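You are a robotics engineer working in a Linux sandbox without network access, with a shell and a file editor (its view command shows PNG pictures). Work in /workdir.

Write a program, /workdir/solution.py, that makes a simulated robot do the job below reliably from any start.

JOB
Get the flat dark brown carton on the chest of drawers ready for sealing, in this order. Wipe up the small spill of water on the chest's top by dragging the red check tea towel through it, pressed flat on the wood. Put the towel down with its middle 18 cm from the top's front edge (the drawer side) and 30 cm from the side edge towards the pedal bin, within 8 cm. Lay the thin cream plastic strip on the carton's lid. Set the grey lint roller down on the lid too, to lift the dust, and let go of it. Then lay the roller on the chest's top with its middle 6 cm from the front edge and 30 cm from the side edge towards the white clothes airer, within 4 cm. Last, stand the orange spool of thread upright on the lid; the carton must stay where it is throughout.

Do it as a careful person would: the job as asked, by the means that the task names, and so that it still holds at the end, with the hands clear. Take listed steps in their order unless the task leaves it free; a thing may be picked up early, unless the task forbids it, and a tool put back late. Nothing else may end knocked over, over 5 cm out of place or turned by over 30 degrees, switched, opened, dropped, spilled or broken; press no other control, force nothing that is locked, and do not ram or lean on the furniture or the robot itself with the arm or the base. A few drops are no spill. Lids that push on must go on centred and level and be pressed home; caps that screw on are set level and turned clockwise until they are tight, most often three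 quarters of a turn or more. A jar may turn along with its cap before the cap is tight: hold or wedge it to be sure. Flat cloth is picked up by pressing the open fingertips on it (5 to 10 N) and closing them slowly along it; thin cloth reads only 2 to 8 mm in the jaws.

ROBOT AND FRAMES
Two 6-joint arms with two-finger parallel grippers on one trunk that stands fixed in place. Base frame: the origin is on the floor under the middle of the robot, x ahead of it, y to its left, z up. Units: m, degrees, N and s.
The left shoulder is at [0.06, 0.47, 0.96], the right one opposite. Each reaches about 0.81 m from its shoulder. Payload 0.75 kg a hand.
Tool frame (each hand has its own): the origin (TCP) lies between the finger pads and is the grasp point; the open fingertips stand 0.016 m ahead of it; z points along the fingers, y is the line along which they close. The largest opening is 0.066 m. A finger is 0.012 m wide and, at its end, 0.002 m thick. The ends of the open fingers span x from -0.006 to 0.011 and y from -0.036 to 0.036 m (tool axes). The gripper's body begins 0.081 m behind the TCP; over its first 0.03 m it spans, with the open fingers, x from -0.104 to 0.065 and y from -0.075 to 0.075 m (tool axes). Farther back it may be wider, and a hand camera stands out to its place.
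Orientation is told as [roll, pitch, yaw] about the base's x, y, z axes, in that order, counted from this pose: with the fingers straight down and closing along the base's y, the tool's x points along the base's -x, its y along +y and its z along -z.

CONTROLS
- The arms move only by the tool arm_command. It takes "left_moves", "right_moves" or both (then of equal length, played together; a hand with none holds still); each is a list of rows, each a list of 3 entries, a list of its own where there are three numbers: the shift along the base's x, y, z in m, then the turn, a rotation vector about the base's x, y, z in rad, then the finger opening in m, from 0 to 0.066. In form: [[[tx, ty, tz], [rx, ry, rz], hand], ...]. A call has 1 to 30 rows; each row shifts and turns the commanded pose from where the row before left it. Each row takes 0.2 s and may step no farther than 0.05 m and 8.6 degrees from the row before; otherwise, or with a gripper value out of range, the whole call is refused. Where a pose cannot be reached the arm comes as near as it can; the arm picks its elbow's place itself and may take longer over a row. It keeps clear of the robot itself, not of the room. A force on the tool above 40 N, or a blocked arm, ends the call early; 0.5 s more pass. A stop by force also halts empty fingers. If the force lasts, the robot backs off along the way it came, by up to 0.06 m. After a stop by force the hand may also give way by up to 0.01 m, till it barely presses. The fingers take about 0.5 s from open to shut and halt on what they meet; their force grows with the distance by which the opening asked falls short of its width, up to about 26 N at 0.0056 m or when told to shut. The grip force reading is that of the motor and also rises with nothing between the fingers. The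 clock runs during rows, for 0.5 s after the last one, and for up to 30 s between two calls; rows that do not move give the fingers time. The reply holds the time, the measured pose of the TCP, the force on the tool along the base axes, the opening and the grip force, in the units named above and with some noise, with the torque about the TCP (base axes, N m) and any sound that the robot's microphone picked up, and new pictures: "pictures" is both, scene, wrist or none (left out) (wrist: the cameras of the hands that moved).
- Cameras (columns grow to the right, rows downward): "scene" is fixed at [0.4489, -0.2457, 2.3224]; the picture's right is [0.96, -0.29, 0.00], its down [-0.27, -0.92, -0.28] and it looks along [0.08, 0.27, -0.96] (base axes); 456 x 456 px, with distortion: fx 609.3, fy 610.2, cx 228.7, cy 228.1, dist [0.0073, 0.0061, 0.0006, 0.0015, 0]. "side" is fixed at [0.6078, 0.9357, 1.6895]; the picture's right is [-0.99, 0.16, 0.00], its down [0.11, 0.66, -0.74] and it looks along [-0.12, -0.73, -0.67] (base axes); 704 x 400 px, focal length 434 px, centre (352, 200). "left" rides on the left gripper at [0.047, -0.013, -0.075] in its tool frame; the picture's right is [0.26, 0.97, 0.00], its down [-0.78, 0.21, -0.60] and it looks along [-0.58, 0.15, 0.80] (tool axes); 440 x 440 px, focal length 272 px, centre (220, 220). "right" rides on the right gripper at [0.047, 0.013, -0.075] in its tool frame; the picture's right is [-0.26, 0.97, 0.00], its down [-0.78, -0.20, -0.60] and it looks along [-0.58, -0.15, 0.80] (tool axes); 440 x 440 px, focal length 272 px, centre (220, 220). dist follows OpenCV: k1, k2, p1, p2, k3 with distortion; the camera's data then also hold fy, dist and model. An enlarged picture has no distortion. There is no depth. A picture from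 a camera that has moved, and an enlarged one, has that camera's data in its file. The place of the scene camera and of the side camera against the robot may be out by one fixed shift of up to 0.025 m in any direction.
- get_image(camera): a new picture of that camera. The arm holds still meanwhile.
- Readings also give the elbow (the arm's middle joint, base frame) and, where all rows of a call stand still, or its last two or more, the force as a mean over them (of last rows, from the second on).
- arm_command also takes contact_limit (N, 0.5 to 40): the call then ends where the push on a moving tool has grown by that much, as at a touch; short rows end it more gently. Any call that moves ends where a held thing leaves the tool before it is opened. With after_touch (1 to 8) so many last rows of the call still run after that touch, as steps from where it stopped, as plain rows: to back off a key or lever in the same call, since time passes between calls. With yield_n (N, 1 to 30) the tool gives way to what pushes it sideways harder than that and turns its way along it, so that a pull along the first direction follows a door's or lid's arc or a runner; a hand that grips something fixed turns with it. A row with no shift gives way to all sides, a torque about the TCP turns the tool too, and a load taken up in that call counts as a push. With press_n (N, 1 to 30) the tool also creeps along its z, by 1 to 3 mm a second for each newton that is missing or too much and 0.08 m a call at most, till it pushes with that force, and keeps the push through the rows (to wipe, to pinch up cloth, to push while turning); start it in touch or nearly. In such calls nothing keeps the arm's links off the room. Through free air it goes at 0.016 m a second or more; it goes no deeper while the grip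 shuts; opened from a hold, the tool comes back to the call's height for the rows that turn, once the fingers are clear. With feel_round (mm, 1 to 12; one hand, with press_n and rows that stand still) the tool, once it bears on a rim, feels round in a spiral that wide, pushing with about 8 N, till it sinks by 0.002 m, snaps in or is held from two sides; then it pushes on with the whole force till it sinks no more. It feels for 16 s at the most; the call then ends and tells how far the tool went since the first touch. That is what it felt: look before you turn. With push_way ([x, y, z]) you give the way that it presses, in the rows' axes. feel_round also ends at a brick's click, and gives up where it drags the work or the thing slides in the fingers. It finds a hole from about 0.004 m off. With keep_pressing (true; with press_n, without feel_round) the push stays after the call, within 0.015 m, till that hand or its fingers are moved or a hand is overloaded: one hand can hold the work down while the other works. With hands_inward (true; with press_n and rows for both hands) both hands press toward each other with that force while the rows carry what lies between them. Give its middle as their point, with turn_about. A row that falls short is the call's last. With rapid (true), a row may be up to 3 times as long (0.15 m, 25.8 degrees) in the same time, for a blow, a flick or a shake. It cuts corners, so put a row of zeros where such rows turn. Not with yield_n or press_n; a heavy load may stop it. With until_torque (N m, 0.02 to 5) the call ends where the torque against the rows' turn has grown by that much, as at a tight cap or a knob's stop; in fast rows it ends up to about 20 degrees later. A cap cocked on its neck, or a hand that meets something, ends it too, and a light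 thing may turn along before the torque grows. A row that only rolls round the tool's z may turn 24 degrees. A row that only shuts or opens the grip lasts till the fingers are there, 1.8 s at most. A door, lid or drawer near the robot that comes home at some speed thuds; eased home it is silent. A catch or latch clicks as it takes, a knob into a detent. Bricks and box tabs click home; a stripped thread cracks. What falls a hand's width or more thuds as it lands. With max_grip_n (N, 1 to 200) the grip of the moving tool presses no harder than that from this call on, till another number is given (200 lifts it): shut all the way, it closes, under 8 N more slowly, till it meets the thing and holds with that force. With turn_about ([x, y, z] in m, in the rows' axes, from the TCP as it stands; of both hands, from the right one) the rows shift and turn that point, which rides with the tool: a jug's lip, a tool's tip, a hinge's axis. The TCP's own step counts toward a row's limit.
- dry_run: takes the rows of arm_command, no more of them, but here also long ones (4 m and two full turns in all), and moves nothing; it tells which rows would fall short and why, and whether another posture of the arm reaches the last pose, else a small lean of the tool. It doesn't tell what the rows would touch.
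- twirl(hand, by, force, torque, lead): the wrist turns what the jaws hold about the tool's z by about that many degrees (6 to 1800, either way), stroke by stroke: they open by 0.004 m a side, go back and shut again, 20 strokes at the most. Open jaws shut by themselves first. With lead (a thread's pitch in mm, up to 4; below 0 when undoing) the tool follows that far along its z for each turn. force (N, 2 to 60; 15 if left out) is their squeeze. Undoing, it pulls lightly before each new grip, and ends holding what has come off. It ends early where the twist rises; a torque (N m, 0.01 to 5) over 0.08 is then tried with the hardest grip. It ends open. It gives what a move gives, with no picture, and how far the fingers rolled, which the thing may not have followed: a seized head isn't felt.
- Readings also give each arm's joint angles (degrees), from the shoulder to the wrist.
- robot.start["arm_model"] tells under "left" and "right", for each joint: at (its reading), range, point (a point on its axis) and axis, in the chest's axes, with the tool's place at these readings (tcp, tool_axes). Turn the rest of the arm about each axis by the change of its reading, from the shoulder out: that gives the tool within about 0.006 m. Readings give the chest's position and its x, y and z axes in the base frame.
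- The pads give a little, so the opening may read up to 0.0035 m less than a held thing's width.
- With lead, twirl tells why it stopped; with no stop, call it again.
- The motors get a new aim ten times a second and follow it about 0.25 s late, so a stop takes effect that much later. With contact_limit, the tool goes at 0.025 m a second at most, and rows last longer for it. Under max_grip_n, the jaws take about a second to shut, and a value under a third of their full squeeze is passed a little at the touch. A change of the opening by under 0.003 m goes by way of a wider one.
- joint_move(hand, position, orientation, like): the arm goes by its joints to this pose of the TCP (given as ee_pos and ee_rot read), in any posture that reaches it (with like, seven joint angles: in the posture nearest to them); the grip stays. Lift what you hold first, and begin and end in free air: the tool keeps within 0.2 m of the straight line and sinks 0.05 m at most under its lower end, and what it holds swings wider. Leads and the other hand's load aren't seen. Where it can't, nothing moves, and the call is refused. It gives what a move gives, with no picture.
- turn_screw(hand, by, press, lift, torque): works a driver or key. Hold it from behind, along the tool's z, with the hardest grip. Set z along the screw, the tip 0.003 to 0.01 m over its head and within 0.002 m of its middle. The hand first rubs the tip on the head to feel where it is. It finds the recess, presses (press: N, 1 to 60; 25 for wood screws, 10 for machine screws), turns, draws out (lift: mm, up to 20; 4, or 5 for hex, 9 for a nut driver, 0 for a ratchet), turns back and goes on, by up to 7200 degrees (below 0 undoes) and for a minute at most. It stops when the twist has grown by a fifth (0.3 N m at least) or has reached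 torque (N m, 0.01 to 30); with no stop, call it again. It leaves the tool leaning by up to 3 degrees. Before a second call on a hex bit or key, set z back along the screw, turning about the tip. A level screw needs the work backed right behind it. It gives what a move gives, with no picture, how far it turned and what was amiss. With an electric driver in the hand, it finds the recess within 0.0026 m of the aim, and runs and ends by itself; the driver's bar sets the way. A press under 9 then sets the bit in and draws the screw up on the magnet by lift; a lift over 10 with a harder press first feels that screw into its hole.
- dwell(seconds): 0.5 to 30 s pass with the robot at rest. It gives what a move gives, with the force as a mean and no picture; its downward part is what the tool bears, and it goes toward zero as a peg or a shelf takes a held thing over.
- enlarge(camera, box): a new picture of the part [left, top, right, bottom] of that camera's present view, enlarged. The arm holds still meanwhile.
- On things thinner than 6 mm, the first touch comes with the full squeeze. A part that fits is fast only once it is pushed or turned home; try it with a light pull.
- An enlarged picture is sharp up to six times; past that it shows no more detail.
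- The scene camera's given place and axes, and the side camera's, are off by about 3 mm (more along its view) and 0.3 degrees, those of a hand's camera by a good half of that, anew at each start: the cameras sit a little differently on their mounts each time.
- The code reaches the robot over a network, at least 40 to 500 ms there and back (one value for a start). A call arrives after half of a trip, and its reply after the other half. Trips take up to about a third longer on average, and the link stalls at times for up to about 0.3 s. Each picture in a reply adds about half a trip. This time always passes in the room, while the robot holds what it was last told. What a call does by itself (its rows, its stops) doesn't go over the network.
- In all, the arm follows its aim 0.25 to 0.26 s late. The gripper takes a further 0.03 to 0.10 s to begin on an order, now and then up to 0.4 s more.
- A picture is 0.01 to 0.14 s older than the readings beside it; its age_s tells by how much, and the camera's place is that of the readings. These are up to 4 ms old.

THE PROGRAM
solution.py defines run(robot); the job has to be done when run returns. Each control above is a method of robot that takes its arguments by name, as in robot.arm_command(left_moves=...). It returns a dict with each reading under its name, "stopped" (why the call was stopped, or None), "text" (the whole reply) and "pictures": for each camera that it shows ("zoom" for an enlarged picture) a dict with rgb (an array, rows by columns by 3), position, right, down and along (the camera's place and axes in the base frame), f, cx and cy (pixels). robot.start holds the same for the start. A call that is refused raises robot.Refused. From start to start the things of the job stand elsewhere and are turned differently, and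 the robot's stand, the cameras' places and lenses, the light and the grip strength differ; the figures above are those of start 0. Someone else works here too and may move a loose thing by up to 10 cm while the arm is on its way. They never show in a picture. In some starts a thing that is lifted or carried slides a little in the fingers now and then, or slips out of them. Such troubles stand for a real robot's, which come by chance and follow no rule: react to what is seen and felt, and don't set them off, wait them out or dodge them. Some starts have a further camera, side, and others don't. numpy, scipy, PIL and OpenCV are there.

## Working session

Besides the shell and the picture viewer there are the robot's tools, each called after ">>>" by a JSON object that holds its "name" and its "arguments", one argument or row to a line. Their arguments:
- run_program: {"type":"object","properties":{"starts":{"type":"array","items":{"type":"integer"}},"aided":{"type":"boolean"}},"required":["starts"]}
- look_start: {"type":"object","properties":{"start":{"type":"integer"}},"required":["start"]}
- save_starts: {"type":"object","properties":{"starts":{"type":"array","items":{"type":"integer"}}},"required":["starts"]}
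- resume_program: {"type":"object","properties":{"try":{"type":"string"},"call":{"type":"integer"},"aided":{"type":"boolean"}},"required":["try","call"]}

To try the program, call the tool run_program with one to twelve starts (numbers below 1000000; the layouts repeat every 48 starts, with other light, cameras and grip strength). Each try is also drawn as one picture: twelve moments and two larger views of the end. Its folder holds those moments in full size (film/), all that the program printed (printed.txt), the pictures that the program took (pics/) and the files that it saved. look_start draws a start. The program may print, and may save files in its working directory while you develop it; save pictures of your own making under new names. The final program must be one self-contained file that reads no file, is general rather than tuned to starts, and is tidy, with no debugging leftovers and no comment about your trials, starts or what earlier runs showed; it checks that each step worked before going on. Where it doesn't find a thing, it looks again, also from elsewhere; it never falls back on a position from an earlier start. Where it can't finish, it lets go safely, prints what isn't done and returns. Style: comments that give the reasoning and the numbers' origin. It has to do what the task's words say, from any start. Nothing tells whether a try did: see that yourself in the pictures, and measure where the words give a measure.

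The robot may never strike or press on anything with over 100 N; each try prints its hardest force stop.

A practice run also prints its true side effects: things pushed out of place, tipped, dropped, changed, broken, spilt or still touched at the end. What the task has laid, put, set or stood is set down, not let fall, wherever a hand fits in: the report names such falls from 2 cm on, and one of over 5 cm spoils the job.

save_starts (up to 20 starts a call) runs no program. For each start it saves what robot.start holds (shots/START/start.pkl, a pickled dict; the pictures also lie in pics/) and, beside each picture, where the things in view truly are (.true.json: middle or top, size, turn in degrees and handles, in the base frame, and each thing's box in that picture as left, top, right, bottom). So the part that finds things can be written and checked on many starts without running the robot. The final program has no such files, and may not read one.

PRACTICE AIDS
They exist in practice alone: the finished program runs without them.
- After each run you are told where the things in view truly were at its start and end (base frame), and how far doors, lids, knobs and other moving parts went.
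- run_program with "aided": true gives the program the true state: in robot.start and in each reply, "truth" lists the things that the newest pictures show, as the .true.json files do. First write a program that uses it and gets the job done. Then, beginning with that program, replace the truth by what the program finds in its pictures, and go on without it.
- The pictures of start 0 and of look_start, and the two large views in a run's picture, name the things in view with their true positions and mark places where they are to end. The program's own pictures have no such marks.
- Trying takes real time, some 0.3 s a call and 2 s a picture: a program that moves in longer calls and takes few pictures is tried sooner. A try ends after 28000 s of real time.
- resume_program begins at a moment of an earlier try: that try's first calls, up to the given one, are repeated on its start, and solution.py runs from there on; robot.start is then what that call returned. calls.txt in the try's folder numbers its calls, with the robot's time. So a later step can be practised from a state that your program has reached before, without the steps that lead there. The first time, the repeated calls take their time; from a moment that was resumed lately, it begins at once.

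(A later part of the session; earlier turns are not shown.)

```bash
cd /workdir; sed -n 860,1300p solution.py
```

```text
        wall = self.top.shifted(self.top.R[:, 0] * (CHEST[0] / 2 + 0.5)), (1, 3, 3)
        airer = self.top.shifted(-self.top.R[:, 1] * (CHEST[1] / 2 + 0.65)), (CHEST[0], 1, 3)   # it stands over 0.15 m off
        things = [b for kind, pose in self.things.items() if kind is not but for b in boxes_of(kind, pose)]
        return [wall, airer] + things + ([] if lid else [(self.carton, CARTON)])

    def distance(self, points, but, lid):
        return box_distance(points, self.obstacles(but, lid))

    def clearing(self, kind):
        """The level shift that takes a thing, as it is lifted, 0.015 m clear of all else and 0.02 m inside the top's edges."""
        thing, shifts = self.things[kind], grid(steps(0.02, 0.004), steps(0.02, 0.004), [0])
        space = np.minimum(self.distance(thing.world(skin(kind)) + shifts[:, None] + 0.02 * UP, kind, False), 0.015)
        inside = np.minimum(self.inside(thing.p + shifts, False), 0.02)
        return shifts[np.argmax(space + inside / 2 - np.linalg.norm(shifts, axis=1) / 10)]

    def hand_cost(self, hands, gap, but, lid):
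        """For the room that the hand has at these poses. The fingers may come down to the surface, the rest may not."""
        below = [(self.carton, CARTON), (self.top.shifted(-UP / 2), np.r_[CHEST, 1])]
        room = box_distance(hands.world(BODY), below + self.obstacles(but, True))
        return np.maximum(cramp(room - 0.004), cramp(self.distance(hands.world(fingers(gap)), but, lid)))

    def spots(self, kind, frame, along, across, turn, lid):
        """The poses in which the thing has support and room, on a grid of places and yaws."""
        x, y, yaw = grid(along, across, np.arange(0, 360, turn)).T
        x, y, _ = frame.world(np.c_[x, y, 0 * x]).T
        poses = kind.resting(0, x, y, LID if lid else TOP, yaw + frame.yaw)
        margin = self.margin(kind, poses, lid)
        return Spots(poses, 6 * ramp(margin, kind.roomy, 0.018) ** 2 + 1000 * (margin < 0.02), lid).plus(
            cramp(self.distance(poses.world(skin(kind)), kind, lid), 0.025))

    def on_cloth(self, poses, start, end):
        """1 where a stretch of a thing's axis meets the towel, falling to 0 at a roller's radius from it."""
        bare = ndimage.distance_transform_edt(~self.towel) * self.sheet.cell
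        axis = poses.world(np.outer(np.linspace(start, end, 7), (1, 0, 0)))
        return ramp(self.sheet.sample(bare, axis).min(1), 0.025, 0) ** 2

    def lid_spots(self, kind):
        spots = self.spots(kind, self.carton, steps(0.15, 0.015), steps(0.075, 0.015), 15, True)
        return spots.plus(6 * spots.off(self.carton.p))

    def goal_spots(self):
        """For the roller: near the goal, with its head on bare wood. Half of the tolerance is left for errors."""
        spots = self.spots(ROLLER, self.chest, *(g + steps(0.02, 0.005) for g in ROLLER_GOAL), 10, False)
        off = spots.off(self.at(ROLLER_GOAL))
        return spots.plus(3 * (off / 0.02) ** 2 + 1000 * (off > 0.021) + 25 * self.on_cloth(spots.poses, 0.005, 0.105))

    def relay_spots(self, kind):
        """Places on the top where a thing can wait for a new grasp. The roller's goal is not among them."""
        spots = self.spots(kind, self.chest, np.arange(0.03, 0.2, 0.02), steps(0.3, 0.02), 15, False)
        at_goal = spots.off(self.at(ROLLER_GOAL)) < ROLLER_WITHIN + 0.012
        return spots.plus(1000 * at_goal + 8 * self.on_cloth(spots.poses, min(kind.feet), max(kind.feet)))


@dataclass
class Plan:
    side: str
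    grip: Pose        # of the hand in the thing's axes
    gap: float        # of the open jaws
    height: float     # at which the thing's underside is carried
    target: Pose
    cost: float


def lifted(side, hands, things, kind, height):
    """The hands raised until the undersides of the things that they hold are at that height.

    An arm that is far out also draws in, so that lifting does not stretch it further.
    """
    rise = height - things.world(skin(kind))[..., 2].min(-1)
    wrist = hands.p - HAND * hands.R[..., 2] - SHOULDER[side]
    out, reach = np.linalg.norm(wrist[..., :2], axis=-1), np.maximum(np.linalg.norm(wrist, axis=-1), 0.55)
    pull = np.maximum(out - np.sqrt(np.maximum(reach ** 2 - (wrist[..., 2] + rise) ** 2, 0)), 0)
    return hands.shifted(rise[..., None] * UP - pull[..., None] * unit(wrist * (1, 1, 0)))


def carrying_height(*on_lid):
    """No higher than the ends of the way call for, so that a thing that slips does not fall far."""
    return (LID if any(on_lid) else TOP) + CARRY


def grips(room, kind, thing, coarse=False):
    """The ways to close across a thing that rests like this: the hand in the thing's axes, its opening, a cost."""
    upright = abs(thing.R[2, 0]) > 0.7
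    yaws = np.arange(0, 360, 15) if upright else thing.yaw + np.array([0, 180])
    leans = [0] if upright else kind.lean * steps(1, 1 if coarse else 1 / 3)
    gaps = np.minimum(kind.width + np.array([0.04, 0.028, 0.02, 0.014]), OPEN)
    tilts = np.arange(-50, 71, 10 if coarse or upright else 5)
    holds = np.unique([min(kind.holds), max(kind.holds)]) if coarse else kind.holds
    yaw, tilt, lean, hold, gap = grid(yaws, tilts, leans, holds, np.unique(gaps)).T
    hands = Pose(thing.world(np.outer(hold, (1, 0, 0))), tool_axes(yaw, tilt, lean))
    # On a low thing the fingertips reach the surface before the thing is level with the grasp point. They keep
    # further off the lid, lest they drag the light carton, and further still beyond an edge, on which they could catch.
    floor, roof = np.percentile(thing.world(skin(kind))[:, 2], (0, 100))
    tips, on_lid = hands.world(fingers(gap)), room.on_lid(thing)
    beyond = np.maximum(0.004 - room.inside(tips, on_lid), 0)
    least = floor + np.where(beyond > 0, 0.005, 0.004 if on_lid else 0.002)
    hands = raised(hands, hands.p[:, 2] + (least - tips[..., 2]).max(-1))
    # Shut on the thing, both fingertips should be below its middle. One that is near its top may pass over it.
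    higher = (hands.world(fingers(kind.width))[..., 2].reshape(len(gap), 5, -1).min(-1).max(-1) - floor) / (roof - floor)
    own = box_distance(hands.world(BODY), boxes_of(kind, thing))
    cost = ((tilt / 35) ** 2 + 2 * (lean / kind.lean) ** 2 + ((hold - kind.holds[0]) / 0.04) ** 2
            + 2.5 * ((gaps[0] - gap) / 0.026) ** 2 + cramp(own - 0.004)
            + 5 * ramp(higher, 0.35, 0.8) ** 2 + 25 * ramp(higher, 0.75, 1)
            + 150 * np.max(beyond * (tips[..., 2] < floor + 0.01), -1))
    return thing.inverse() @ hands[cost < IMPOSSIBLE], gap[cost < IMPOSSIBLE], cost[cost < IMPOSSIBLE]


def holding_cost(room, kind, side, things, grip, gap, height):
    """For coming down to things with a grip, or setting them down: the worst posture and the least room."""
    hands = things @ grip
    stations = (hands.shifted(0.02 * UP), 1), (lifted(side, hands, things, kind, height), 0.8), (raised(hands, TRAVEL), 0.4)
    cost = np.max([Posture(side, station).cost() * weight for station, weight in stations], 0)
    able = cost < IMPOSSIBLE
    if able.any():
        hands, gap, lid = hands[able], np.broadcast_to(gap, able.shape)[able], np.all(room.on_lid(things))
        ways = 0 * UP, 0.025 * UP, 0.03 * away(hands), 0.06 * away(hands)
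        cost[able] += np.max([room.hand_cost(hands.shifted(way), gap, kind, lid) for way in ways], 0)
    return cost


def holding_table(room, kind, side, things, grip, gap, height):
    """The holding cost for each pose (rows) with each grip (columns), worked out in portions to save memory."""
    rows = 1 + 3000 // len(gap)
    return np.vstack([holding_cost(room, kind, side, things[k:k + rows, None], grip, gap, height)
                      for k in range(0, len(things.p), rows)])


def carrying_cost(room, kind, side, grip, ends, height):
    """For the postures and the room on the way up from one end, across and down to the other, and for coming and going."""
    low = [(end @ grip).shifted(0.025 * UP) for end in ends]
    high = [lifted(side, end @ grip, end, kind, height) for end in ends]
    legs = [glide(side, a, b, count) for a, b, count in ((high[0], low[0], 5), (*high, 24), (high[1], low[1], 5))]
    near = min(room.distance(np.hstack([(way @ grip.inverse()).world(skin(kind)), way.world(BODY)]), kind, False).min()
               for way, _ in legs)
    empty = max(glide(side, parking(side), raised(end @ grip, TRAVEL), 24)[1] for end in ends)
    return 0.6 * legs[1][1] + cramp(near) / 2 + 10 * (empty > IMPOSSIBLE)


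def with_sequel(room, kind, spots, later, otherwise):
    """The spots, each with the added cost of the best move from there to one of the later spots.

    Where there is no such move, `otherwise` is added.
    """
    grip, gap, cost = grips(room, kind, kind.resting(0, *room.top.p, 0), coarse=True)
    height = carrying_height(spots.on_lid, later.on_lid)
    onward = np.full(len(spots.cost), float(otherwise))
    for side in room.sides if len(later.cost) else ():
        ends = holding_table(room, kind, side, later.poses, grip, gap, height) + later.cost[:, None]
        end = ends.min(0) + cost
        best = np.argsort(end)[:min(60, np.sum(end < IMPOSSIBLE))]
        if len(best) and len(onward):
            starts = holding_table(room, kind, side, spots.poses, grip[best], gap[best], height)
            onward = np.minimum(onward, np.min(starts + end[best], 1))
    return spots.plus(onward)


def plan_move(room, kind, spots):
    """The cheapest way for one hand to take the thing to one of the spots; None if there is none."""
    # A spool that has fallen over may be stood on either end.
    spots = spots.on_either_end() if kind is SPOOL else spots
    thing, targets = room.things[kind], spots.poses
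    height = carrying_height(room.on_lid(thing), spots.on_lid)
    all_grips, all_gaps, grip_cost = grips(room, kind, thing)
    clear = thing.shifted(room.clearing(kind))
    best = None
    for side in room.sides if len(spots.cost) else ():
        pick = grip_cost + holding_cost(room, kind, side, thing, all_grips, all_gaps, height)
        able = np.argsort(pick)[:min(1000, np.sum(pick < IMPOSSIBLE))]
        if not len(able):
            continue
        grip, gap, pick = all_grips[able], all_gaps[able], pick[able]
        # All pairs of grip and spot are first ranked by the reach alone, which is quick.
        reach = np.float32(cdist(targets.inverse().world(SHOULDER[side] - 0.02 * UP), grip.p - HAND * grip.R[..., 2]))
        too_flat = targets.R[:, 2] @ grip.R[..., 2].T > -0.3
        rough = 8 * ramp(reach, 0.5, 0.596) ** 3 + np.float32(spots.cost[:, None]) + np.float32(pick)
        rough[(reach > 0.596) | too_flat] = IMPOSSIBLE
        t, g = np.unravel_index(np.argsort(rough, axis=None)[:min(6000, np.sum(rough < IMPOSSIBLE))], rough.shape)
        cost = spots.cost[t] + pick[g] + holding_cost(room, kind, side, targets[t], grip[g], gap[g], height)
        # The way between them is slow to work out: only the best 50 get it, or as many as it takes to find one.
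        for rank, k in enumerate(np.argsort(cost)[:min(1000, np.sum(cost < IMPOSSIBLE))]):
            if best and (rank > 50 or cost[k] > best.cost):
                break
            total = cost[k] + carrying_cost(room, kind, side, grip[g[k]], (clear, targets[t[k]]), height)
            if total < (best.cost if best else IMPOSSIBLE):
                best = Plan(side, grip[g[k]], gap[g[k]], height, targets[t[k]], total)
    return best


def plan_route(room, kind, spots, easy=22):
    """The moves that take the thing to one of the spots: one, or two with a new grasp between them, or none.

    A single move is good enough if its own cost is below `easy`.
    """
    direct = plan_move(room, kind, spots)
    if direct is None or direct.cost > spots.cost.min() + easy:
        relays = with_sequel(room, kind, room.relay_spots(kind), spots, IMPOSSIBLE)
        for _ in range(4):
            first = plan_move(room, kind, relays)
            # The second grasp has its own risk, which is taken as a cost of 6.
            if first is None or direct is not None and first.cost + 6 > direct.cost:
                break
            second = plan_move(room.supposing(kind, first.target), kind, spots)
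            if second is not None:
                return [first, second]
            alike = (relays.off(first.target.p) < 0.05) & (relays.poses.R[:, :, 0] @ first.target.R[:, 0] > 0.9)
            relays = relays.plus(1000 * alike)
    return [] if direct is None else [direct]


def roller_spots(room):
    """On the lid, preferably where one grasp can take the roller on to its goal."""
    return with_sequel(room, ROLLER, room.lid_spots(ROLLER), room.goal_spots(), 40)


def strip_spots(room):
    """On the lid, but off the part of it that the roller will need."""
    spots, room = room.lid_spots(STRIP), room.supposing(STRIP, None)
    later = roller_spots(room)
    route = plan_route(room, ROLLER, later) if ROLLER in room.things else []
    roller = route[-1].target if route else later.poses[np.argmin(later.cost)]
    near = box_distance(spots.poses.world(skin(STRIP)), boxes_of(ROLLER, roller))
    return spots.plus(np.minimum(2 * cramp(near, 0.035), 30))


def spool_spots(room):
    return room.lid_spots(SPOOL)


def tips_at(points, axes):
    """Hands with the lower edge of their fingertips at the points."""
    return Pose(points - axes @ (FINGER[1] * (1, 0, 1)), axes)


def touching_cost(room, side, hands, gap, but=None):
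    """For the posture and the room of hands that come down to the top."""
    posture = np.maximum(Posture(side, hands).cost(), 0.4 * Posture(side, raised(hands, TRAVEL)).cost())
    return posture + room.hand_cost(hands, gap, but, False)


def plan_drag(room, points, turns):
    """A cost, a hand and its poses for pressing on the towel at these points while turning by these angles."""
    ways = []
    yaws, tilts = np.arange(0, 360, 10), np.arange(0, 60, 5)
    for side in room.sides:
        costs, stations = [], []
        for point, turn in zip(points, turns):
            yaw, tilt = grid(yaws + turn, tilts).T
            hands = tips_at(point, tool_axes(yaw, tilt))
            cost = touching_cost(room, side, hands, 0.0 if stations else OPEN) + (tilt / 35) ** 2
            cost = cost.reshape(len(yaws), -1)
            costs.append(cost.min(1))
            stations.append(hands[np.arange(len(yaws)) * len(tilts) + cost.argmin(1)])
        cost = np.max(costs, 0) + np.mean(costs, 0)
        ways.append((cost.min(), side, [station[cost.argmin()] for station in stations]))
    return min(ways, key=lambda way: way[0])


def plan_hook(room, way):
    """A cost, a hand and its pose for putting the shut fingertips, edge on, behind the strip as seen from `way`."""
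    strip = room.things[STRIP]
    yaw, tilt, lean, behind = grid(strip.yaw + np.array([0, 180]), steps(50, 10), steps(45, 5), (-0.002, 0.002, 0.006, 0.01)).T
    points = strip.p - np.outer(behind, way)
    hands = tips_at(points, tool_axes(yaw, tilt, lean))
    cost = (tilt / 35) ** 2 + (lean / 35) ** 2 - 2000 * behind + 1000 * (room.inside(points, False) < 0.015)
    costs = {side: cost + touching_cost(room, side, hands, 0.0, STRIP) for side in room.sides}
    side = min(costs, key=lambda side: costs[side].min())
    return costs[side].min(), side, hands[costs[side].argmin()]


def plan_look(side, point, turn=0, liked=0):
    """A pose above everything from which the hand's camera sees the point, as near and steeply as the arm allows.

    The camera looks 37 degrees further ahead than the fingers point, and sees as far to either side.
    `turn` and the `liked` tilt vary the posture.
    """
    x, y, z, tilt = grid(np.arange(0.2, 0.6, 0.02), steps(0.8, 0.02), (TRAVEL, TRAVEL + 0.04), liked + np.arange(0, 35, 5)).T
    sight = point - np.c_[x, y, z + 0.075]
    slant = np.degrees(np.arctan2(np.linalg.norm(sight[:, :2], axis=1), -sight[:, 2]))
    out = heading(np.c_[x, y] - SHOULDER[side][:2])
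    hands = Pose(np.c_[x, y, z], tool_axes(heading(sight) + turn, tilt))
    aside = (heading(sight) - out + 180) % 360 - 180
    cost = (Posture(side, hands).cost() + ((slant - 22 - tilt) / 12) ** 2 + (slant / 25) ** 2 + ((tilt - liked) / 25) ** 2
            + (aside / 90) ** 2 + 1000 * (x > point[0]))
    return hands[np.argmin(cost)]


# ------------------------------------------------------------------ looking
# Each arm's errors are its six joints' zeros and the shift of the frame, which both arms share.
ERRORS = {"left": np.r_[0:6, 12:15], "right": np.r_[6:15]}


class Eyes:
    """Keeps the room up to date from the cameras."""

    def __init__(self, robot, arms):
        self.robot, self.arms = robot, arms
        self.room = self.move = self.whole = self.scene = self.white = None
        # The normal equations for the arms' errors; they begin as the prior, 1 for each.
        self.normal, self.total = np.eye(15), np.zeros(15)

    def zoom(self, point, half):
        """An enlarged scene picture that reaches `half` m to all sides of a point."""
        whole, point = self.whole, point - self.move.p
        size = whole.shape[0]
        reach = min(half * whole.focal / whole.camera.local(point)[2], size / 2)
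        x, y = np.clip(whole.pixels(point), reach, size - reach)
        frame = [int(v) for v in (x - reach, y - reach, x + reach, y + reach)]
        return View(self.robot.enlarge(camera="scene", box=frame)["pictures"]["zoom"], self.move)

    def overview(self):
        """A picture that just holds the top with the lid, so that a pixel is 0.002 m whatever the lens."""
        return self.zoom(self.room.top.p, np.linalg.norm(CHEST) / 2 + 0.025)

    def find_top(self):
        for _ in range(3):
            picture = self.robot.get_image(camera="scene")["pictures"]["scene"]
            found = find_chest(picture)
            if found is not None:
                self.room, self.move, self.whole = Room(found[0]), found[1], View(picture)
                return
        raise GiveUp("the chest is not to be seen")

    def survey(self):
        """Takes both hands out of the way and finds the towel, the carton and the three things."""
        for arm in self.arms.values():
            arm.park()
        if self.room is None:
            self.find_top()
        for _ in range(3):
            self.scene = self.overview()
            towel = find_towel(self.scene, self.room.sheet)
            if towel is not None:
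                self.room.towel, self.white = towel
                if self.find_carton():
                    break
        else:
            raise GiveUp("the towel or the carton is not to be seen")
        for kind in (ROLLER, SPOOL, STRIP):
            self.find(kind)

    def find_carton(self):
        room = self.room
        pose, score = (None, 0) if room.carton is None else refine(self.scene, BOX, room.carton, 0.006, 1)
        if score < 0.5:
            pose, score = search(self.scene, BOX, self.white, room.sheet.points(TOP)[::4, ::4].reshape(-1, 3))
        if score > 0.25:
            room.carton = pose
        return score > 0.25

    def places(self):
        """Points 0.004 m apart on the lid and on the rest of the top."""
        places = self.room.sheet.points(TOP)[::2, ::2].reshape(-1, 3)
        on_lid = np.all(np.abs(self.room.carton.local(places)[:, :2]) < CARTON[:2] / 2, 1)
        return places + np.outer(on_lid, UP * CARTON[2])

    def hiding(self, view, kind, on_lid):
        """The pixels in which a thing cannot show: those of the other things and, if it is lower, of the lid."""
        pieces = [pose.world(part.corners) for other, pose in self.room.things.items()
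                  if other is not kind for part in other.parts]
        if not on_lid:
            pieces.append(self.room.carton.world(BOX.parts[0].corners))
        return np.any([covers(view, piece) for piece in pieces] + [np.zeros(view.shape, bool)], 0)

    def seek(self, view, kind, white, places, hidden=False):
        """The likeliest pose of the thing at these places, and its score."""
        on_lid = places[:, 2] > LID - 0.01
        return max((search(view, kind, white, places[on_lid == lid], hidden | self.hiding(view, kind, lid))
                    for lid in (False, True)), key=lambda fit: fit[1])

    def on_towel(self, places):
        return (self.room.sheet.sample(grow(self.room.towel, 1), places) > 0.5) & (places[:, 2] < LID - 0.01)

    def confirm(self, view, kind, pose, least, hidden=False, share=0.85):
        """Enters the thing at about that pose if that share of its outline shows there. Tells whether it did."""
        on_lid = self.room.on_lid(pose)
        hidden = hidden | self.hiding(view, kind, on_lid)
        width = 1.5 * view.pixel(pose.p)
        pose, _ = refine(view, kind, pose, 0.003, 1, hidden, edge_score)
        # Glare has the colour of a pale thing and can draw its fit lengthwise; the faint edges still tell its ends.
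        along = np.outer(steps(0.04, 0.002), pose.R[:, 0] * (1, 1, 0))
        scores = edge_score(view, kind, pose, along, width, hidden, share)
        best = np.argmax(scores - np.linalg.norm(along, axis=1) / 2)
        pose, sharp = pose.shifted(along[best]), scores[best]
        # A stretch of floor between an edge and a joint of the tiles looks like the strip, but has no support.
        if sharp > least and self.room.inside(pose.p, on_lid) > -0.002:
            self.room.things[kind] = pose
        return kind in self.room.things

    def find(self, kind, share=0.85):
        """Looks for the thing where it should be, then everywhere. Each likely pose is put to the test of a close-up."""
        last, places = self.room.things.pop(kind, None), self.places()

        def near(pose):
            return np.linalg.norm((places - pose.p)[:, :2], axis=1) < 0.025

        # The towel's own stripes pass for a pale thing, so on the towel is the last place to look.
        cloth, untried = self.on_towel(places), np.ones(len(places), bool)
        for among in ([] if last is None else [near(last)]) + [~cloth, ~cloth, ~cloth, cloth]:
            guess, score = self.seek(self.scene, kind, self.white, places[among & untried])
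            if score < 0.1:
                continue
            view = self.zoom(guess.p, 0.07 if kind is SPOOL else 0.15)
            pose, score = self.seek(view, kind, self.white, places[near(guess)])
            if score > 0.15 and self.confirm(view, kind, pose, kind.sharp[0], share=share):
                return
            untried &= ~near(guess)

    def find_by_hand(self, arm, kind):
        """Searches a new picture of the hand's camera for the thing. Tells whether it is there."""
        view, places = arm.look(), self.places()
        hidden, places = finger_mask(view, arm), places[~self.on_towel(places)]
        for _ in range(3):
            pose, score = self.seek(view, kind, arm.white, places, hidden)
            if score < 0.1 or self.confirm(view, kind, pose, max(kind.sharp), hidden):
                break
            places = places[np.linalg.norm((places - pose.p)[:, :2], axis=1) > 0.04]
        return kind in self.room.things

    def close_look(self, arm, kind, expected, reach):
        """The pose of a thing as the hand's camera sees it, or None if it is not within about `reach` of the expected one."""
        view = arm.look()
        hidden = finger_mask(view, arm) | self.hiding(view, kind, True)
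        pose, score = refine(view, kind, expected, reach, 3, hidden, edge_score, True)
        # A wrong fit can match in part. The standing spool's inner rings pass for the outline of one that is
        # further off, and a lying thing that has been pushed lengthwise still fits with its sides.
        if pose.R[2, 0] > 0.7:
            line, width, allowed = np.outer(np.arange(0, 0.021, 0.002), unit(view.camera.p - pose.p)), 0.0015, 0.03
        else:
            line, width, allowed = np.outer(steps(0.1, 0.004), pose.R[:, 0]), 0.003, 0.012
        rival = pose.shifted(line[np.argmax(edge_score(view, kind, pose, line, width, hidden))])
        rival, better = refine(view, kind, rival, 0.006, 3, hidden, edge_score, True)
        if better > score + 0.06:
            pose, score = rival, better * (np.linalg.norm(rival.p - pose.p) < allowed)
        return pose if score > kind.sharp[1] else None

    def blocked(self, view):
        """The pixels in which the carton and the things hide the top."""
        return self.hiding(view, None, False) | covers(view, self.room.carton.world(box(*CARTON)))

    def towel_middle(self):
        return self.room.sheet.flat[self.room.towel].mean(0)
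```

```bash
cd /workdir; sed -n 1300,1730p solution.py
```

```text
        return self.room.sheet.flat[self.room.towel].mean(0)

    def wet(self, view, hidden=False):
        """The dullness of the bare wood that a camera sees."""
        sheet = self.room.sheet
        # The towel's pale hem is found to about 0.01 m.
        covered = grow(self.room.towel, 0.01 / sheet.cell) | (view.sample(~(hidden | self.blocked(view)), sheet.points(TOP)) < 0.99)
        return dullness(view, sheet, ~grow(np.pad(covered[1:-1, 1:-1], 1, constant_values=True), 0.008 / sheet.cell))

    def calibrate(self, arm, least):
        """Lets the hand look at the towel from three postures and uses the pictures that match its map by `least`.

        False if the towel has been moved meanwhile.
        """
        room = self.room
        middle = room.at(self.towel_middle())
        pattern = Pattern(self.zoom(middle, 0.3), room.sheet, room.towel)
        for turn, tilt in ((0, 30), (-15, 0), (15, 10)):
            arm.travel(plan_look(arm.side, middle, turn, tilt))
            view, hand = arm.look(), arm.pose
            if not pattern.unmoved(self.overview()):
                return False
            twist, weight, match = pattern.sight(arm, view, finger_mask(view, arm) | self.blocked(view))
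            if match > least:
                # Sag and play, which no constant error of a joint explains, add some 0.3 degrees and 0.0015 m of doubt.
                play = np.diag(np.r_[[np.radians(0.3)] * 3, [0.0015] * 3] ** 2)
                weight = np.linalg.inv(np.linalg.inv(weight + np.eye(6)) + play)
                J = np.zeros((6, 15))
                J[:, ERRORS[arm.side]] = Posture(arm.side, arm.reading).errors(arm.reading.p)
                self.normal += J.T @ weight @ J
                self.total += J.T @ weight @ twist
                for each in self.arms.values():
                    each.errors = np.linalg.solve(self.normal, self.total)[ERRORS[each.side]]
                view.camera = arm.pose @ hand.inverse() @ view.camera
                arm.white = pattern.white(view)
        return True

    def adopt_shift(self):
        """Puts the scene camera where the arms have found it to be, so that the plans know how far they have to reach."""
        shift = -np.linalg.solve(self.normal, self.total)[12:] * SHIFT * (1, 1, 0)
        self.move, self.room = self.move.shifted(shift), Room(self.room.chest.shifted(shift))
        for arm in self.arms.values():
            arm.errors[6:8] = 0
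        self.survey()

# ------------------------------------------------------------------ the job
TRIES = 7        # for each step, relays and second looks included
WET = 0.015      # water is duller than this even under glare
PLAIN = 0.08     # the wood's own grain and the lamp's reflection are never nearly this dull


@dataclass
class Spill:
    cells: np.ndarray
    dull: float
    look: tuple       # the place and the hand of the look that showed it best; empty for the scene camera


@dataclass
class Load:
    """A thing in a hand."""
    arm: Arm
    kind: Kind
    held: Pose        # of the thing in the tool's axes
    home: Pose        # where it was taken from
    plan: Plan

    @property
    def gripped(self):
        return abs(self.arm.gap - self.kind.width) < 0.008


@dataclass
class Step:
    name: str
    attempt: Callable     # tells whether it went all the way
    miss: Callable        # how far the result is from being right; 0 or less if it is
    lasts: bool           # whether the result must still hold at the end
    done: bool = False
    tries: int = 0


class Job:
    def __init__(self, robot):
        self.arms = {side: Arm(robot, side) for side in SHOULDER}
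        self.eyes = Eyes(robot, self.arms)
        self.load = self.spill = self.doubted = self.relayed = None
        self.hooks = self.higher = 0

    @property
    def room(self):
        return self.eyes.room

    def ready(self, side):
        """The arm, with the other one out of its way."""
        for other in self.arms.values():
            if other.side != side:
                other.park()
        return self.arms[side]

    def look_at(self, place, side=None):
        """Takes a hand, by default the nearer one, to where its camera sees a place on the top."""
        point = self.room.at(place)
        arm = self.ready(side or min(self.room.sides, key=lambda each: np.linalg.norm(point - SHOULDER[each])))
        arm.travel(plan_look(arm.side, point))
        return arm

    def prepare(self):
        """Calibrates both arms while the towel is still flat. An arm that is too far off to manage that is not used."""
        eyes = self.eyes
        eyes.survey()
        middle = self.room.at(eyes.towel_middle())
        for side in sorted(SHOULDER, key=lambda side: np.linalg.norm(middle - SHOULDER[side])):
            # A true fit matches by 0.95 from near by, but by as little as 0.4 in a blurred picture from afar.
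            for least in (0.5, 0.4, 0.33):
                if not eyes.calibrate(self.ready(side), least):
                    eyes.survey()
                elif self.arms[side].white is not None:
                    break
        eyes.adopt_shift()
        self.room.sides = [side for side, arm in self.arms.items() if arm.white is not None]
        if not self.room.sides:
            raise GiveUp("neither hand's camera can make out the towel")

    # ---- the towel
    def drag(self, side, stations):
        """Pinches the towel at the first station and drags it through the others, pressed on the wood."""
        arm, start = self.ready(side), stations[0]
        pattern = Pattern(self.eyes.scene, self.room.sheet, self.room.towel)
        arm.travel(start.shifted(0.04 * away(start)), opening=0.06)
        if not pattern.unmoved(self.eyes.overview()):
            raise Hitch("the towel has been moved")
        down = dict(push_way=[0, 0, -1])
        for force in (7, 9):
            arm.settle(start.shifted(0.02 * UP), 0.006, tries=2, speed=0.08, opening=0.06)
            arm.follow(start.shifted(0.001 * UP), speed=0.04)
            arm.follow(pause=5, press_n=force, **down)
            arm.follow(pause=12, opening=0.0, press_n=force, **down)
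            # A fold reads 0.002 m, empty jaws 0.0003. Unpinched, the cloth still follows the pressing tips.
            if arm.gap > 0.001 or force == 9:
                break
            arm.settle(start.shifted(0.025 * UP), 0.012, tries=2, speed=0.08)
        for station in stations[1:]:
            for _ in range(2):
                if not arm.follow(station.shifted((arm.pose.p[2] - station.p[2]) * UP), speed=0.05, press_n=5, **down):
                    break
        arm.follow(arm.pose.shifted(0.012 * UP))
        arm.follow(pause=4, opening=0.045)
        arm.settle(arm.pose.shifted(0.03 * UP), 0.015, tries=2, speed=0.08)

    def drag_by_best(self, spots, cost, course):
        """Drags the towel by the cheapest of the spots from which a hand can follow course(spot)."""
        plans = []
        for _ in range(8):
            spot = spots[np.argmin(cost)]
            places, turns = course(spot)
            strain, side, stations = plan_drag(self.room, [self.room.at(place) for place in places], turns)
            plans.append((strain + cost.min(), side, stations))
            cost = cost + IMPOSSIBLE * (np.linalg.norm(spots - spot, axis=1) < 0.02)
        strain, side, stations = min(plans, key=lambda plan: plan[0])
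        if strain > IMPOSSIBLE:
            raise GiveUp("no hand can drag the towel there")
        self.drag(side, stations)

    def inside_hems(self, by):
        sheet = self.room.sheet
        return sheet.flat[ndimage.distance_transform_edt(self.room.towel) * sheet.cell > by]

    def wetness(self, place=None, side=None):
        """The top's dullness as the scene camera sees it, or a hand's camera that looks at a place."""
        if place is None:
            return self.eyes.wet(self.eyes.scene)
        arm = self.look_at(place, side)
        view = arm.look()
        return self.eyes.wet(view, finger_mask(view, arm))

    def find_spill(self):
        """Glare veils the water, so the hands look from other sides until one camera shows it plainly."""
        wet, look = self.wetness(), ()
        likeliest = self.room.sheet.flat.reshape(-1, 2)[np.argmax(wet)]
        for other in product([likeliest, (0.1, 0), (0.1, 0.2), (0.1, -0.2)], self.room.sides[::-1]):
            if wet.max() < PLAIN:
                wet, look = max((wet, look), (self.wetness(*other), other), key=lambda seen: seen[0].max())
        if wet.max() < WET:
            raise GiveUp("the spill is not to be seen")
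        labels = ndimage.label(wet > wet.max() / 2)[0]
        return Spill(labels == labels.flat[np.argmax(wet)], wet.max(), look)

    def wipe(self):
        room = self.room
        self.spill = self.spill or self.find_spill()
        spill, middle = room.sheet.flat[self.spill.cells].mean(0), self.eyes.towel_middle()

        def course(corner):
            # The strokes cover the spill's length; then the corner goes back, to bare the spill and the roller's goal.
            places = np.array([corner] + [spill + (0, left) for left in (0.005, 0.025, -0.025, 0.01)] + [spill + (0.085, 0)])
            # A sheet dragged at r from its middle turns by r x d / (r^2 + g^2), g being 0.155 m for this towel.
            r, d = corner - middle, places - corner
            return places, np.degrees((r[0] * d[:, 1] - r[1] * d[:, 0]) / (r @ r + 0.155 ** 2))

        # Led by a corner, the towel swings round and spares the things along the front edge. The
        # corner is the one near the spill and far from the roller, pressed 0.04 m inside its hems.
        spots = self.inside_hems(0.04)
        cost = 150 * np.linalg.norm(spots - spill, axis=1) - 200 * np.linalg.norm(spots - middle, axis=1)
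        if ROLLER in room.things:
            cost -= 30 * np.linalg.norm(spots - room.chest.local(room.things[ROLLER].p)[:2], axis=1)
        self.drag_by_best(spots, cost - cost.min(), course)
        return True

    def still_wet(self):
        """The share of the spill that is left, beyond a few drops."""
        left = self.wetness(*self.spill.look)[self.spill.cells]
        return np.mean(left > max(self.spill.dull / 3, WET)) - 0.05

    def towel_miss(self):
        """The middle of the towel's outline is found to about 0.01 m."""
        return np.linalg.norm(self.eyes.towel_middle() - TOWEL_GOAL) - (TOWEL_WITHIN - 0.012)

    def put_towel(self):
        """Pulls the towel nearer to its place, if the wiping did not leave it there."""
        if self.towel_miss() > 0:
            middle = self.eyes.towel_middle()
            # It is aimed 0.025 m behind the goal, to keep it off the things along the front edge.
            way = TOWEL_GOAL + (0.025, 0) - middle
            # Pulled on the line through its middle it does not turn. The cloth ahead of the pinch
            # rucks up rather than pushes, so well inside the hem it leaves the roller alone.
            spots = self.inside_hems(0.05)
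            cost = 100 * np.linalg.norm(spots - middle - 0.04 * unit(way), axis=1)
            self.drag_by_best(spots, cost, lambda spot: ([spot, spot + way], [0, 0]))
        return True

    # ---- the other things
    def locate(self, kind):
        """The thing's pose. If the scene camera missed it, it looks again, and then the hands go and look."""
        things = self.room.things
        if kind not in things:
            self.eyes.survey()
        for place in ((0.06, -0.3), (0.06, -0.1), (0.25, -0.26), (0.06, 0.2), (0.2, -0.05)):
            if kind in things or self.eyes.find_by_hand(self.look_at(place), kind):
                return things[kind]
        # Right against the carton or another thing, only half of its outline shows.
        self.eyes.survey()
        self.eyes.find(kind, share=0.5)
        if kind not in things:
            raise GiveUp(f"the {kind.name} is not to be seen")
        return things[kind]

    def approach(self, arm, kind, grip, gap):
        """Takes the hand down to a pose in the thing's axes, looking again at each stage. Returns the thing's pose."""
        thing = self.room.things[kind]
        # If the hand's camera doubted this very pose and the scene camera has found it again, it is
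        # the hand that is off: it then searches more widely, and goes on even if it sees nothing.
        sure = self.doubted is not None and np.linalg.norm(self.doubted.p - thing.p) < 0.006
        for distance, reach in ((HOVER, 0.03 if sure else 0.009), (0.045, 0.003), (0.018, 0.003)):
            hand = thing @ grip
            stage = hand.shifted(distance * away(hand))
            if distance == HOVER:
                arm.travel(stage, opening=OPEN)
            else:
                arm.sink(stage, 0.004)
            seen = self.eyes.close_look(arm, kind, thing, reach)
            if seen is not None:
                thing = seen
            elif not sure:
                self.doubted = self.room.things[kind]
                raise Hitch(f"the {kind.name} is not where it was")
            if distance == HOVER:
                hand = thing @ grip
                arm.follow(hand.shifted(0.075 * away(hand)), opening=gap, pause=2)
        arm.sink((thing @ grip).shifted(self.higher * UP), 0.003)
        return thing

    def pick(self, arm, kind, plan):
        """Takes the thing and lifts it."""
        thing = self.approach(arm, kind, plan.grip, plan.gap)
        arm.follow(pause=5, opening=max(kind.width - 0.008, 0))
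        arm.follow(pause=1, opening=0.0)
        # The jaws draw the thing to their middle, wherever the hand has gone meanwhile.
        self.load = Load(arm, kind, Pose(arm.pose.local(thing.p) * (1, 0, 1), plan.grip.R.T), thing, plan)
        # Jaws that stay wide have caught on an edge, and empty ones have passed over the thing: the next grasp allows for it.
        self.higher = 0 if self.load.gripped else np.clip(self.higher + 0.003 * np.sign(arm.gap - kind.width), -0.006, 0.006)
        self.check_grip()
        thing = thing.shifted(self.room.clearing(kind))
        hand = thing @ plan.grip
        arm.follow(hand.shifted(0.035 * UP), speed=0.06)
        self.check_grip()
        arm.settle(lifted(arm.side, hand, thing, kind, plan.height), 0.012, tries=3, speed=0.12)

    def check_grip(self):
        if not self.load.gripped:
            raise Hitch(f"the {self.load.kind.name} is not in the hand")

    def set_down(self, target):
        """Carries the load over the target and lowers it there in stages, so that the joints' friction is mended on the way."""
        load = self.load
        arm, hand = load.arm, target @ load.held.inverse()
        self.check_grip()
        arm.reach(lifted(arm.side, hand, target, load.kind, load.plan.height))
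        for height, within, tries in ((0.025, 0.004, 2), (0.009, 0.003, 2), (0, 0.003, 1)):
            self.check_grip()
            arm.settle(hand.shifted(height * UP), within, tries, speed=0.07)
            # Friction leaves up to 0.006 m. More means that the thing has slid down in the fingers and landed early.
            if height < 0.01 and arm.pose.p[2] > hand.p[2] + height + 0.008:
                break
        self.check_grip()
        self.room.things[load.kind] = target
        self.release()

    def release(self):
        """Opens slowly and draws the hand away. The jaws widen only once it begins to rise, lest a fingertip drag the carton."""
        arm, gap = self.load.arm, self.load.plan.gap
        arm.opening = max(arm.gap - 0.006, 0)
        arm.follow(pause=4, opening=min(arm.gap + 0.008, OPEN))
        self.load = None
        start = arm.pose
        arm.follow(start.shifted(0.012 * UP), speed=0.03)
        arm.follow(start.shifted(0.014 * UP), speed=0.03, pause=2, opening=max(gap, arm.opening))
        arm.follow(start.shifted(0.014 * UP + 0.06 * away(start)), speed=0.08)

    def let_go(self):
        """After a trouble: a thing that is still held goes back to where it came from, and the jaws open."""
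        if self.load is not None and self.load.gripped:
            self.set_down(self.load.home)
        elif self.load is not None:
            self.release()

    def free_strip(self):
        """Hooks the strip out with the shut fingertips, when it lies too near something for an open finger to fit."""
        room, strip = self.room, self.room.things[STRIP]
        shifts = np.outer(steps(0.04, 0.005), strip.R[:, 1])
        spots = Pose(strip.p + shifts, np.tile(strip.R, (len(shifts), 1, 1)))
        # A finger needs 0.04 m beside the carton; the strip's middle keeps 0.018 m from the top's edge.
        space = np.minimum(room.distance(spots.world(skin(STRIP)), STRIP, False), 0.04)
        space -= room.inside(spots.p, False) < 0.018
        shift = shifts[np.argmax(space - np.linalg.norm(shifts, axis=1) / 10)]
        way = np.sign(shift @ strip.R[:, 1]) * strip.R[:, 1]
        cost, side, start = plan_hook(room, way)
        if cost > IMPOSSIBLE or not shift.any():
            raise GiveUp("no hand can take the strip from where it is to its place")
        # Tips that land on the strip only slide off it, so they use up their clearance, and more at each attempt.
        self.hooks += 1
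        start = start.shifted(-0.004 * self.hooks * way)
        arm = self.ready(side)
        arm.travel(start.shifted(0.05 * away(start)), opening=0.0)
        arm.sink(start.shifted(0.025 * away(start)), 0.003)
        arm.follow(start.shifted(0.006 * UP), speed=0.03)
        arm.follow(pause=5, press_n=3, push_way=[0, 0, -1])
        arm.follow(arm.pose.shifted(shift), speed=0.02, press_n=1, push_way=[0, 0, -1])
        arm.settle(arm.pose.shifted(0.03 * UP), 0.015, tries=2, speed=0.06)

    def move(self, kind, spots):
        """Takes the thing to one of spots(room), or else to a place on the top from which a new grasp can.

        Tells whether it went the whole way.
        """
        self.locate(kind)
        # After one relay any single move will do, so that the thing is not passed round for ever.
        route = plan_route(self.room, kind, spots(self.room), IMPOSSIBLE if self.relayed is kind else 22)
        if not route and kind is STRIP:
            self.free_strip()
            return False
        if not route:
            raise GiveUp(f"no hand can take the {kind.name} from where it is to its place")
        plan, direct = route[0], len(route) == 1
        self.pick(self.ready(plan.side), kind, plan)
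        self.set_down(plan.target)
        self.relayed = None if direct else kind
        return direct

    def lid_miss(self, kind):
        """How far the thing is from resting as it should, 0.005 m inside the lid's edges."""
        pose = self.locate(kind)
        upright = pose.R[2, 0] > 0.7
        return 0.005 - self.room.margin(kind, pose, True) if self.room.on_lid(pose) and upright == (kind is SPOOL) else 1

    def roller_miss(self):
        """The roller's middle is found to a few millimetres; 0.01 m of the tolerance is left for that."""
        pose = self.locate(ROLLER)
        return np.linalg.norm((pose.p - self.room.at(ROLLER_GOAL))[:2]) - (ROLLER_WITHIN - 0.01) + self.room.on_lid(pose)

    def steps(self):
        return [Step("wipe up the spill", self.wipe, self.still_wet, False),
                Step("put the towel in its place", self.put_towel, self.towel_miss, True),
                Step("lay the strip on the lid", lambda: self.move(STRIP, strip_spots), lambda: self.lid_miss(STRIP), True),
                Step("set the roller on the lid", lambda: self.move(ROLLER, roller_spots), lambda: self.lid_miss(ROLLER), False),
                Step("lay the roller in its place", lambda: self.move(ROLLER, Room.goal_spots), self.roller_miss, True),
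                Step("stand the spool on the lid", lambda: self.move(SPOOL, spool_spots), lambda: self.lid_miss(SPOOL), True)]

    def work(self, step):
        """Makes one attempt at a step, takes the hands away and looks whether it worked."""
        step.tries += 1
        if step.tries > TRIES:
            raise GiveUp(f"{TRIES} attempts to {step.name} did not work")
        try:
            went = step.attempt()
        except Hitch as hitch:
            print(f"Looking again: {hitch}.")
            self.let_go()
            went = False
        if not (went and all(arm.parked for arm in self.arms.values())):
            self.eyes.survey()
        step.done = went and step.miss() <= 0


def run(robot):
    job = Job(robot)
    todo = job.steps()
    try:
        job.prepare()
        carton = job.room.carton
        while not all(step.done for step in todo):
            job.work(next(step for step in todo if not step.done))
            # Before the last step and after it, what was done earlier is checked again.
            for step in todo[:-1] if all(step.done for step in todo[:-1]) else ():
                step.done = not step.lasts or step.miss() < 0.01
        for arm in job.arms.values():
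            arm.park()
    except (GiveUp, robot.Refused) as trouble:
        print(f"Stopped: {trouble}. Not done: {'; '.join(step.name for step in todo if not step.done)}.")
        with suppress(GiveUp, robot.Refused):
            job.let_go()
            for arm in job.arms.values():
                arm.park()
    else:
        moved = np.linalg.norm(job.room.carton.p - carton.p)
        print("All done." if moved < 0.015 else f"All steps are done, but the carton has moved by {moved:.3f} m.")
```

```bash
cd /workdir/dev; cp -r src bak/src_h; cp ../solution.py bak/final_h.py; awk 'length>120 {print FILENAME":"FNR": "$0}' src/*
```

```text
src/20_view.py:100:     light, wood = view.colour[..., LIGHT], np.clip(view.colour[..., RED] - np.median(view.colour[..., RED]), -0.1, 0.15) / 0.25
src/20_view.py:107:         inside, outside = (view.sample(wood, top(guess).world((rim + side * width * normal)[::every])) for side in (-1, 1))
src/20_view.py:120:         guesses = best + grid(*[steps(width * 1.5, width / 2)] * 2, steps(width * 3, width), steps(200 * width, 100 * width))
src/30_things.py:37:     sharp: tuple = ()        # the edge_score that it reaches, and its likes do not, for the scene camera and for a hand's
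src/30_things.py:57:              lean=24, sharp=(0.72, 0.75), details=(rod(0.019, 0.0215, 0.0142), rod(-0.019, 0.019, 0.0127), rod(-0.0215, -0.019, 0.0142)))
src/30_things.py:71:     at = np.interp((np.arange(count) + 0.5) / count * length.sum(), np.r_[0, np.cumsum(length)], np.arange(len(order) + 1))
src/30_things.py:234:     reds, lights = (np.sort([ndimage.shift(np.where(weight > 0.6, image, np.inf), by, order=0, cval=np.inf) for by in ring], 0)
src/50_arm.py:144:         """Goes to the goal, if any, at `speed` m/s or less and waits `pause` rows. Returns why it stopped early, if it did."""
src/50_arm.py:153:                 rows.append([(way.p[k] - last.p).tolist(), Rotation.from_matrix(way.R[k] @ last.R.T).as_rotvec().tolist()])
src/50_arm.py:176:         """Settles among things. A short, slow move ends within 0.01 m unless something is in the way, so it does not push on."""
src/50_arm.py:206: FINGER = np.array([[side * np.interp(z, (-0.054, -0.02, TIP), (0.028, 0.013, 0.006)), np.interp(z, (-0.034, TIP), (0.027, 0.002)), z]
src/50_arm.py:208: BODY = np.vstack([grid((-0.03, 0.03), steps(0.076, 0.038), (-0.072,)), grid((0.065,), (-0.035, 0, 0.035), (-0.078, -0.11)),
src/55_calib.py:6:     finger = np.vstack([finger, finger * (1, 0, 1) + (0, arm.gap / 2, 0), grid((-0.03,), (arm.gap / 2, 0.07), (-0.08,))])
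src/55_calib.py:68:         # A fit that is out by a square of the check also correlates, but only by putting most of the towel behind a finger.
src/55_calib.py:69:         return twist, weighted @ J, correlation(seen[use], wanted[use], weight[use]) * ramp(valid[self.towel].mean(), 0.15, 0.4)
src/55_calib.py:75:         twist, weight, match = max((self.align(view, hand, free, red, start) for start in starts), key=lambda fit: fit[2])
src/60_plan.py:13:         out = np.abs(np.float32(pose.R.T) @ columns - np.float32(pose.p @ pose.R)[:, None]) - np.float32(size)[:, None] / 2
src/60_plan.py:32:     return np.vstack([grid(np.linspace(low[0], high[0], 7), (low[1], high[1]), (low[2], high[2])) for low, high in ends])
src/60_plan.py:51:         return Spots(Pose(np.tile(self.poses.p, (2, 1)), np.vstack([self.poses.R, flipped])), np.tile(self.cost, 2), self.on_lid)
src/60_plan.py:89:         airer = self.top.shifted(-self.top.R[:, 1] * (CHEST[1] / 2 + 0.65)), (CHEST[0], 1, 3)   # it stands over 0.15 m off
src/60_plan.py:97:         """The level shift that takes a thing, as it is lifted, 0.015 m clear of all else and 0.02 m inside the top's edges."""
src/60_plan.py:186:     higher = (hands.world(fingers(kind.width))[..., 2].reshape(len(gap), 5, -1).min(-1).max(-1) - floor) / (roof - floor)
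src/60_plan.py:198:     stations = (hands.shifted(0.02 * UP), 1), (lifted(side, hands, things, kind, height), 0.8), (raised(hands, TRAVEL), 0.4)
src/60_plan.py:216:     """For the postures and the room on the way up from one end, across and down to the other, and for coming and going."""
src/60_plan.py:348:     yaw, tilt, lean, behind = grid(strip.yaw + np.array([0, 180]), steps(50, 10), steps(45, 5), (-0.002, 0.002, 0.006, 0.01)).T
src/60_plan.py:363:     x, y, z, tilt = grid(np.arange(0.2, 0.6, 0.02), steps(0.8, 0.02), (TRAVEL, TRAVEL + 0.04), liked + np.arange(0, 35, 5)).T
src/60_plan.py:369:     cost = (Posture(side, hands).cost() + ((slant - 22 - tilt) / 12) ** 2 + (slant / 25) ** 2 + ((tilt - liked) / 25) ** 2
src/70_eyes.py:107:         """Looks for the thing where it should be, then everywhere. Each likely pose is put to the test of a close-up."""
src/70_eyes.py:137:         """The pose of a thing as the hand's camera sees it, or None if it is not within about `reach` of the expected one."""
src/70_eyes.py:165:         covered = grow(self.room.towel, 0.01 / sheet.cell) | (view.sample(~(hidden | self.blocked(view)), sheet.points(TOP)) < 0.99)
src/70_eyes.py:199:         """Puts the scene camera where the arms have found it to be, so that the plans know how far they have to reach."""
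src/80_job.py:156:             places = np.array([corner] + [spill + (0, left) for left in (0.005, 0.025, -0.025, 0.01)] + [spill + (0.085, 0)])
src/80_job.py:244:         # Jaws that stay wide have caught on an edge, and empty ones have passed over the thing: the next grasp allows for it.
src/80_job.py:245:         self.higher = 0 if self.load.gripped else np.clip(self.higher + 0.003 * np.sign(arm.gap - kind.width), -0.006, 0.006)
src/80_job.py:259:         """Carries the load over the target and lowers it there in stages, so that the joints' friction is mended on the way."""
src/80_job.py:277:         """Opens slowly and draws the hand away. The jaws widen only once it begins to rise, lest a fingertip drag the carton."""
src/80_job.py:343:         return 0.005 - self.room.margin(kind, pose, True) if self.room.on_lid(pose) and upright == (kind is SPOOL) else 1
src/80_job.py:348:         return np.linalg.norm((pose.p - self.room.at(ROLLER_GOAL))[:2]) - (ROLLER_WITHIN - 0.01) + self.room.on_lid(pose)
src/80_job.py:353:                 Step("lay the strip on the lid", lambda: self.move(STRIP, strip_spots), lambda: self.lid_miss(STRIP), True),
src/80_job.py:354:                 Step("set the roller on the lid", lambda: self.move(ROLLER, roller_spots), lambda: self.lid_miss(ROLLER), False),
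src/80_job.py:356:                 Step("stand the spool on the lid", lambda: self.move(SPOOL, spool_spots), lambda: self.lid_miss(SPOOL), True)]
```

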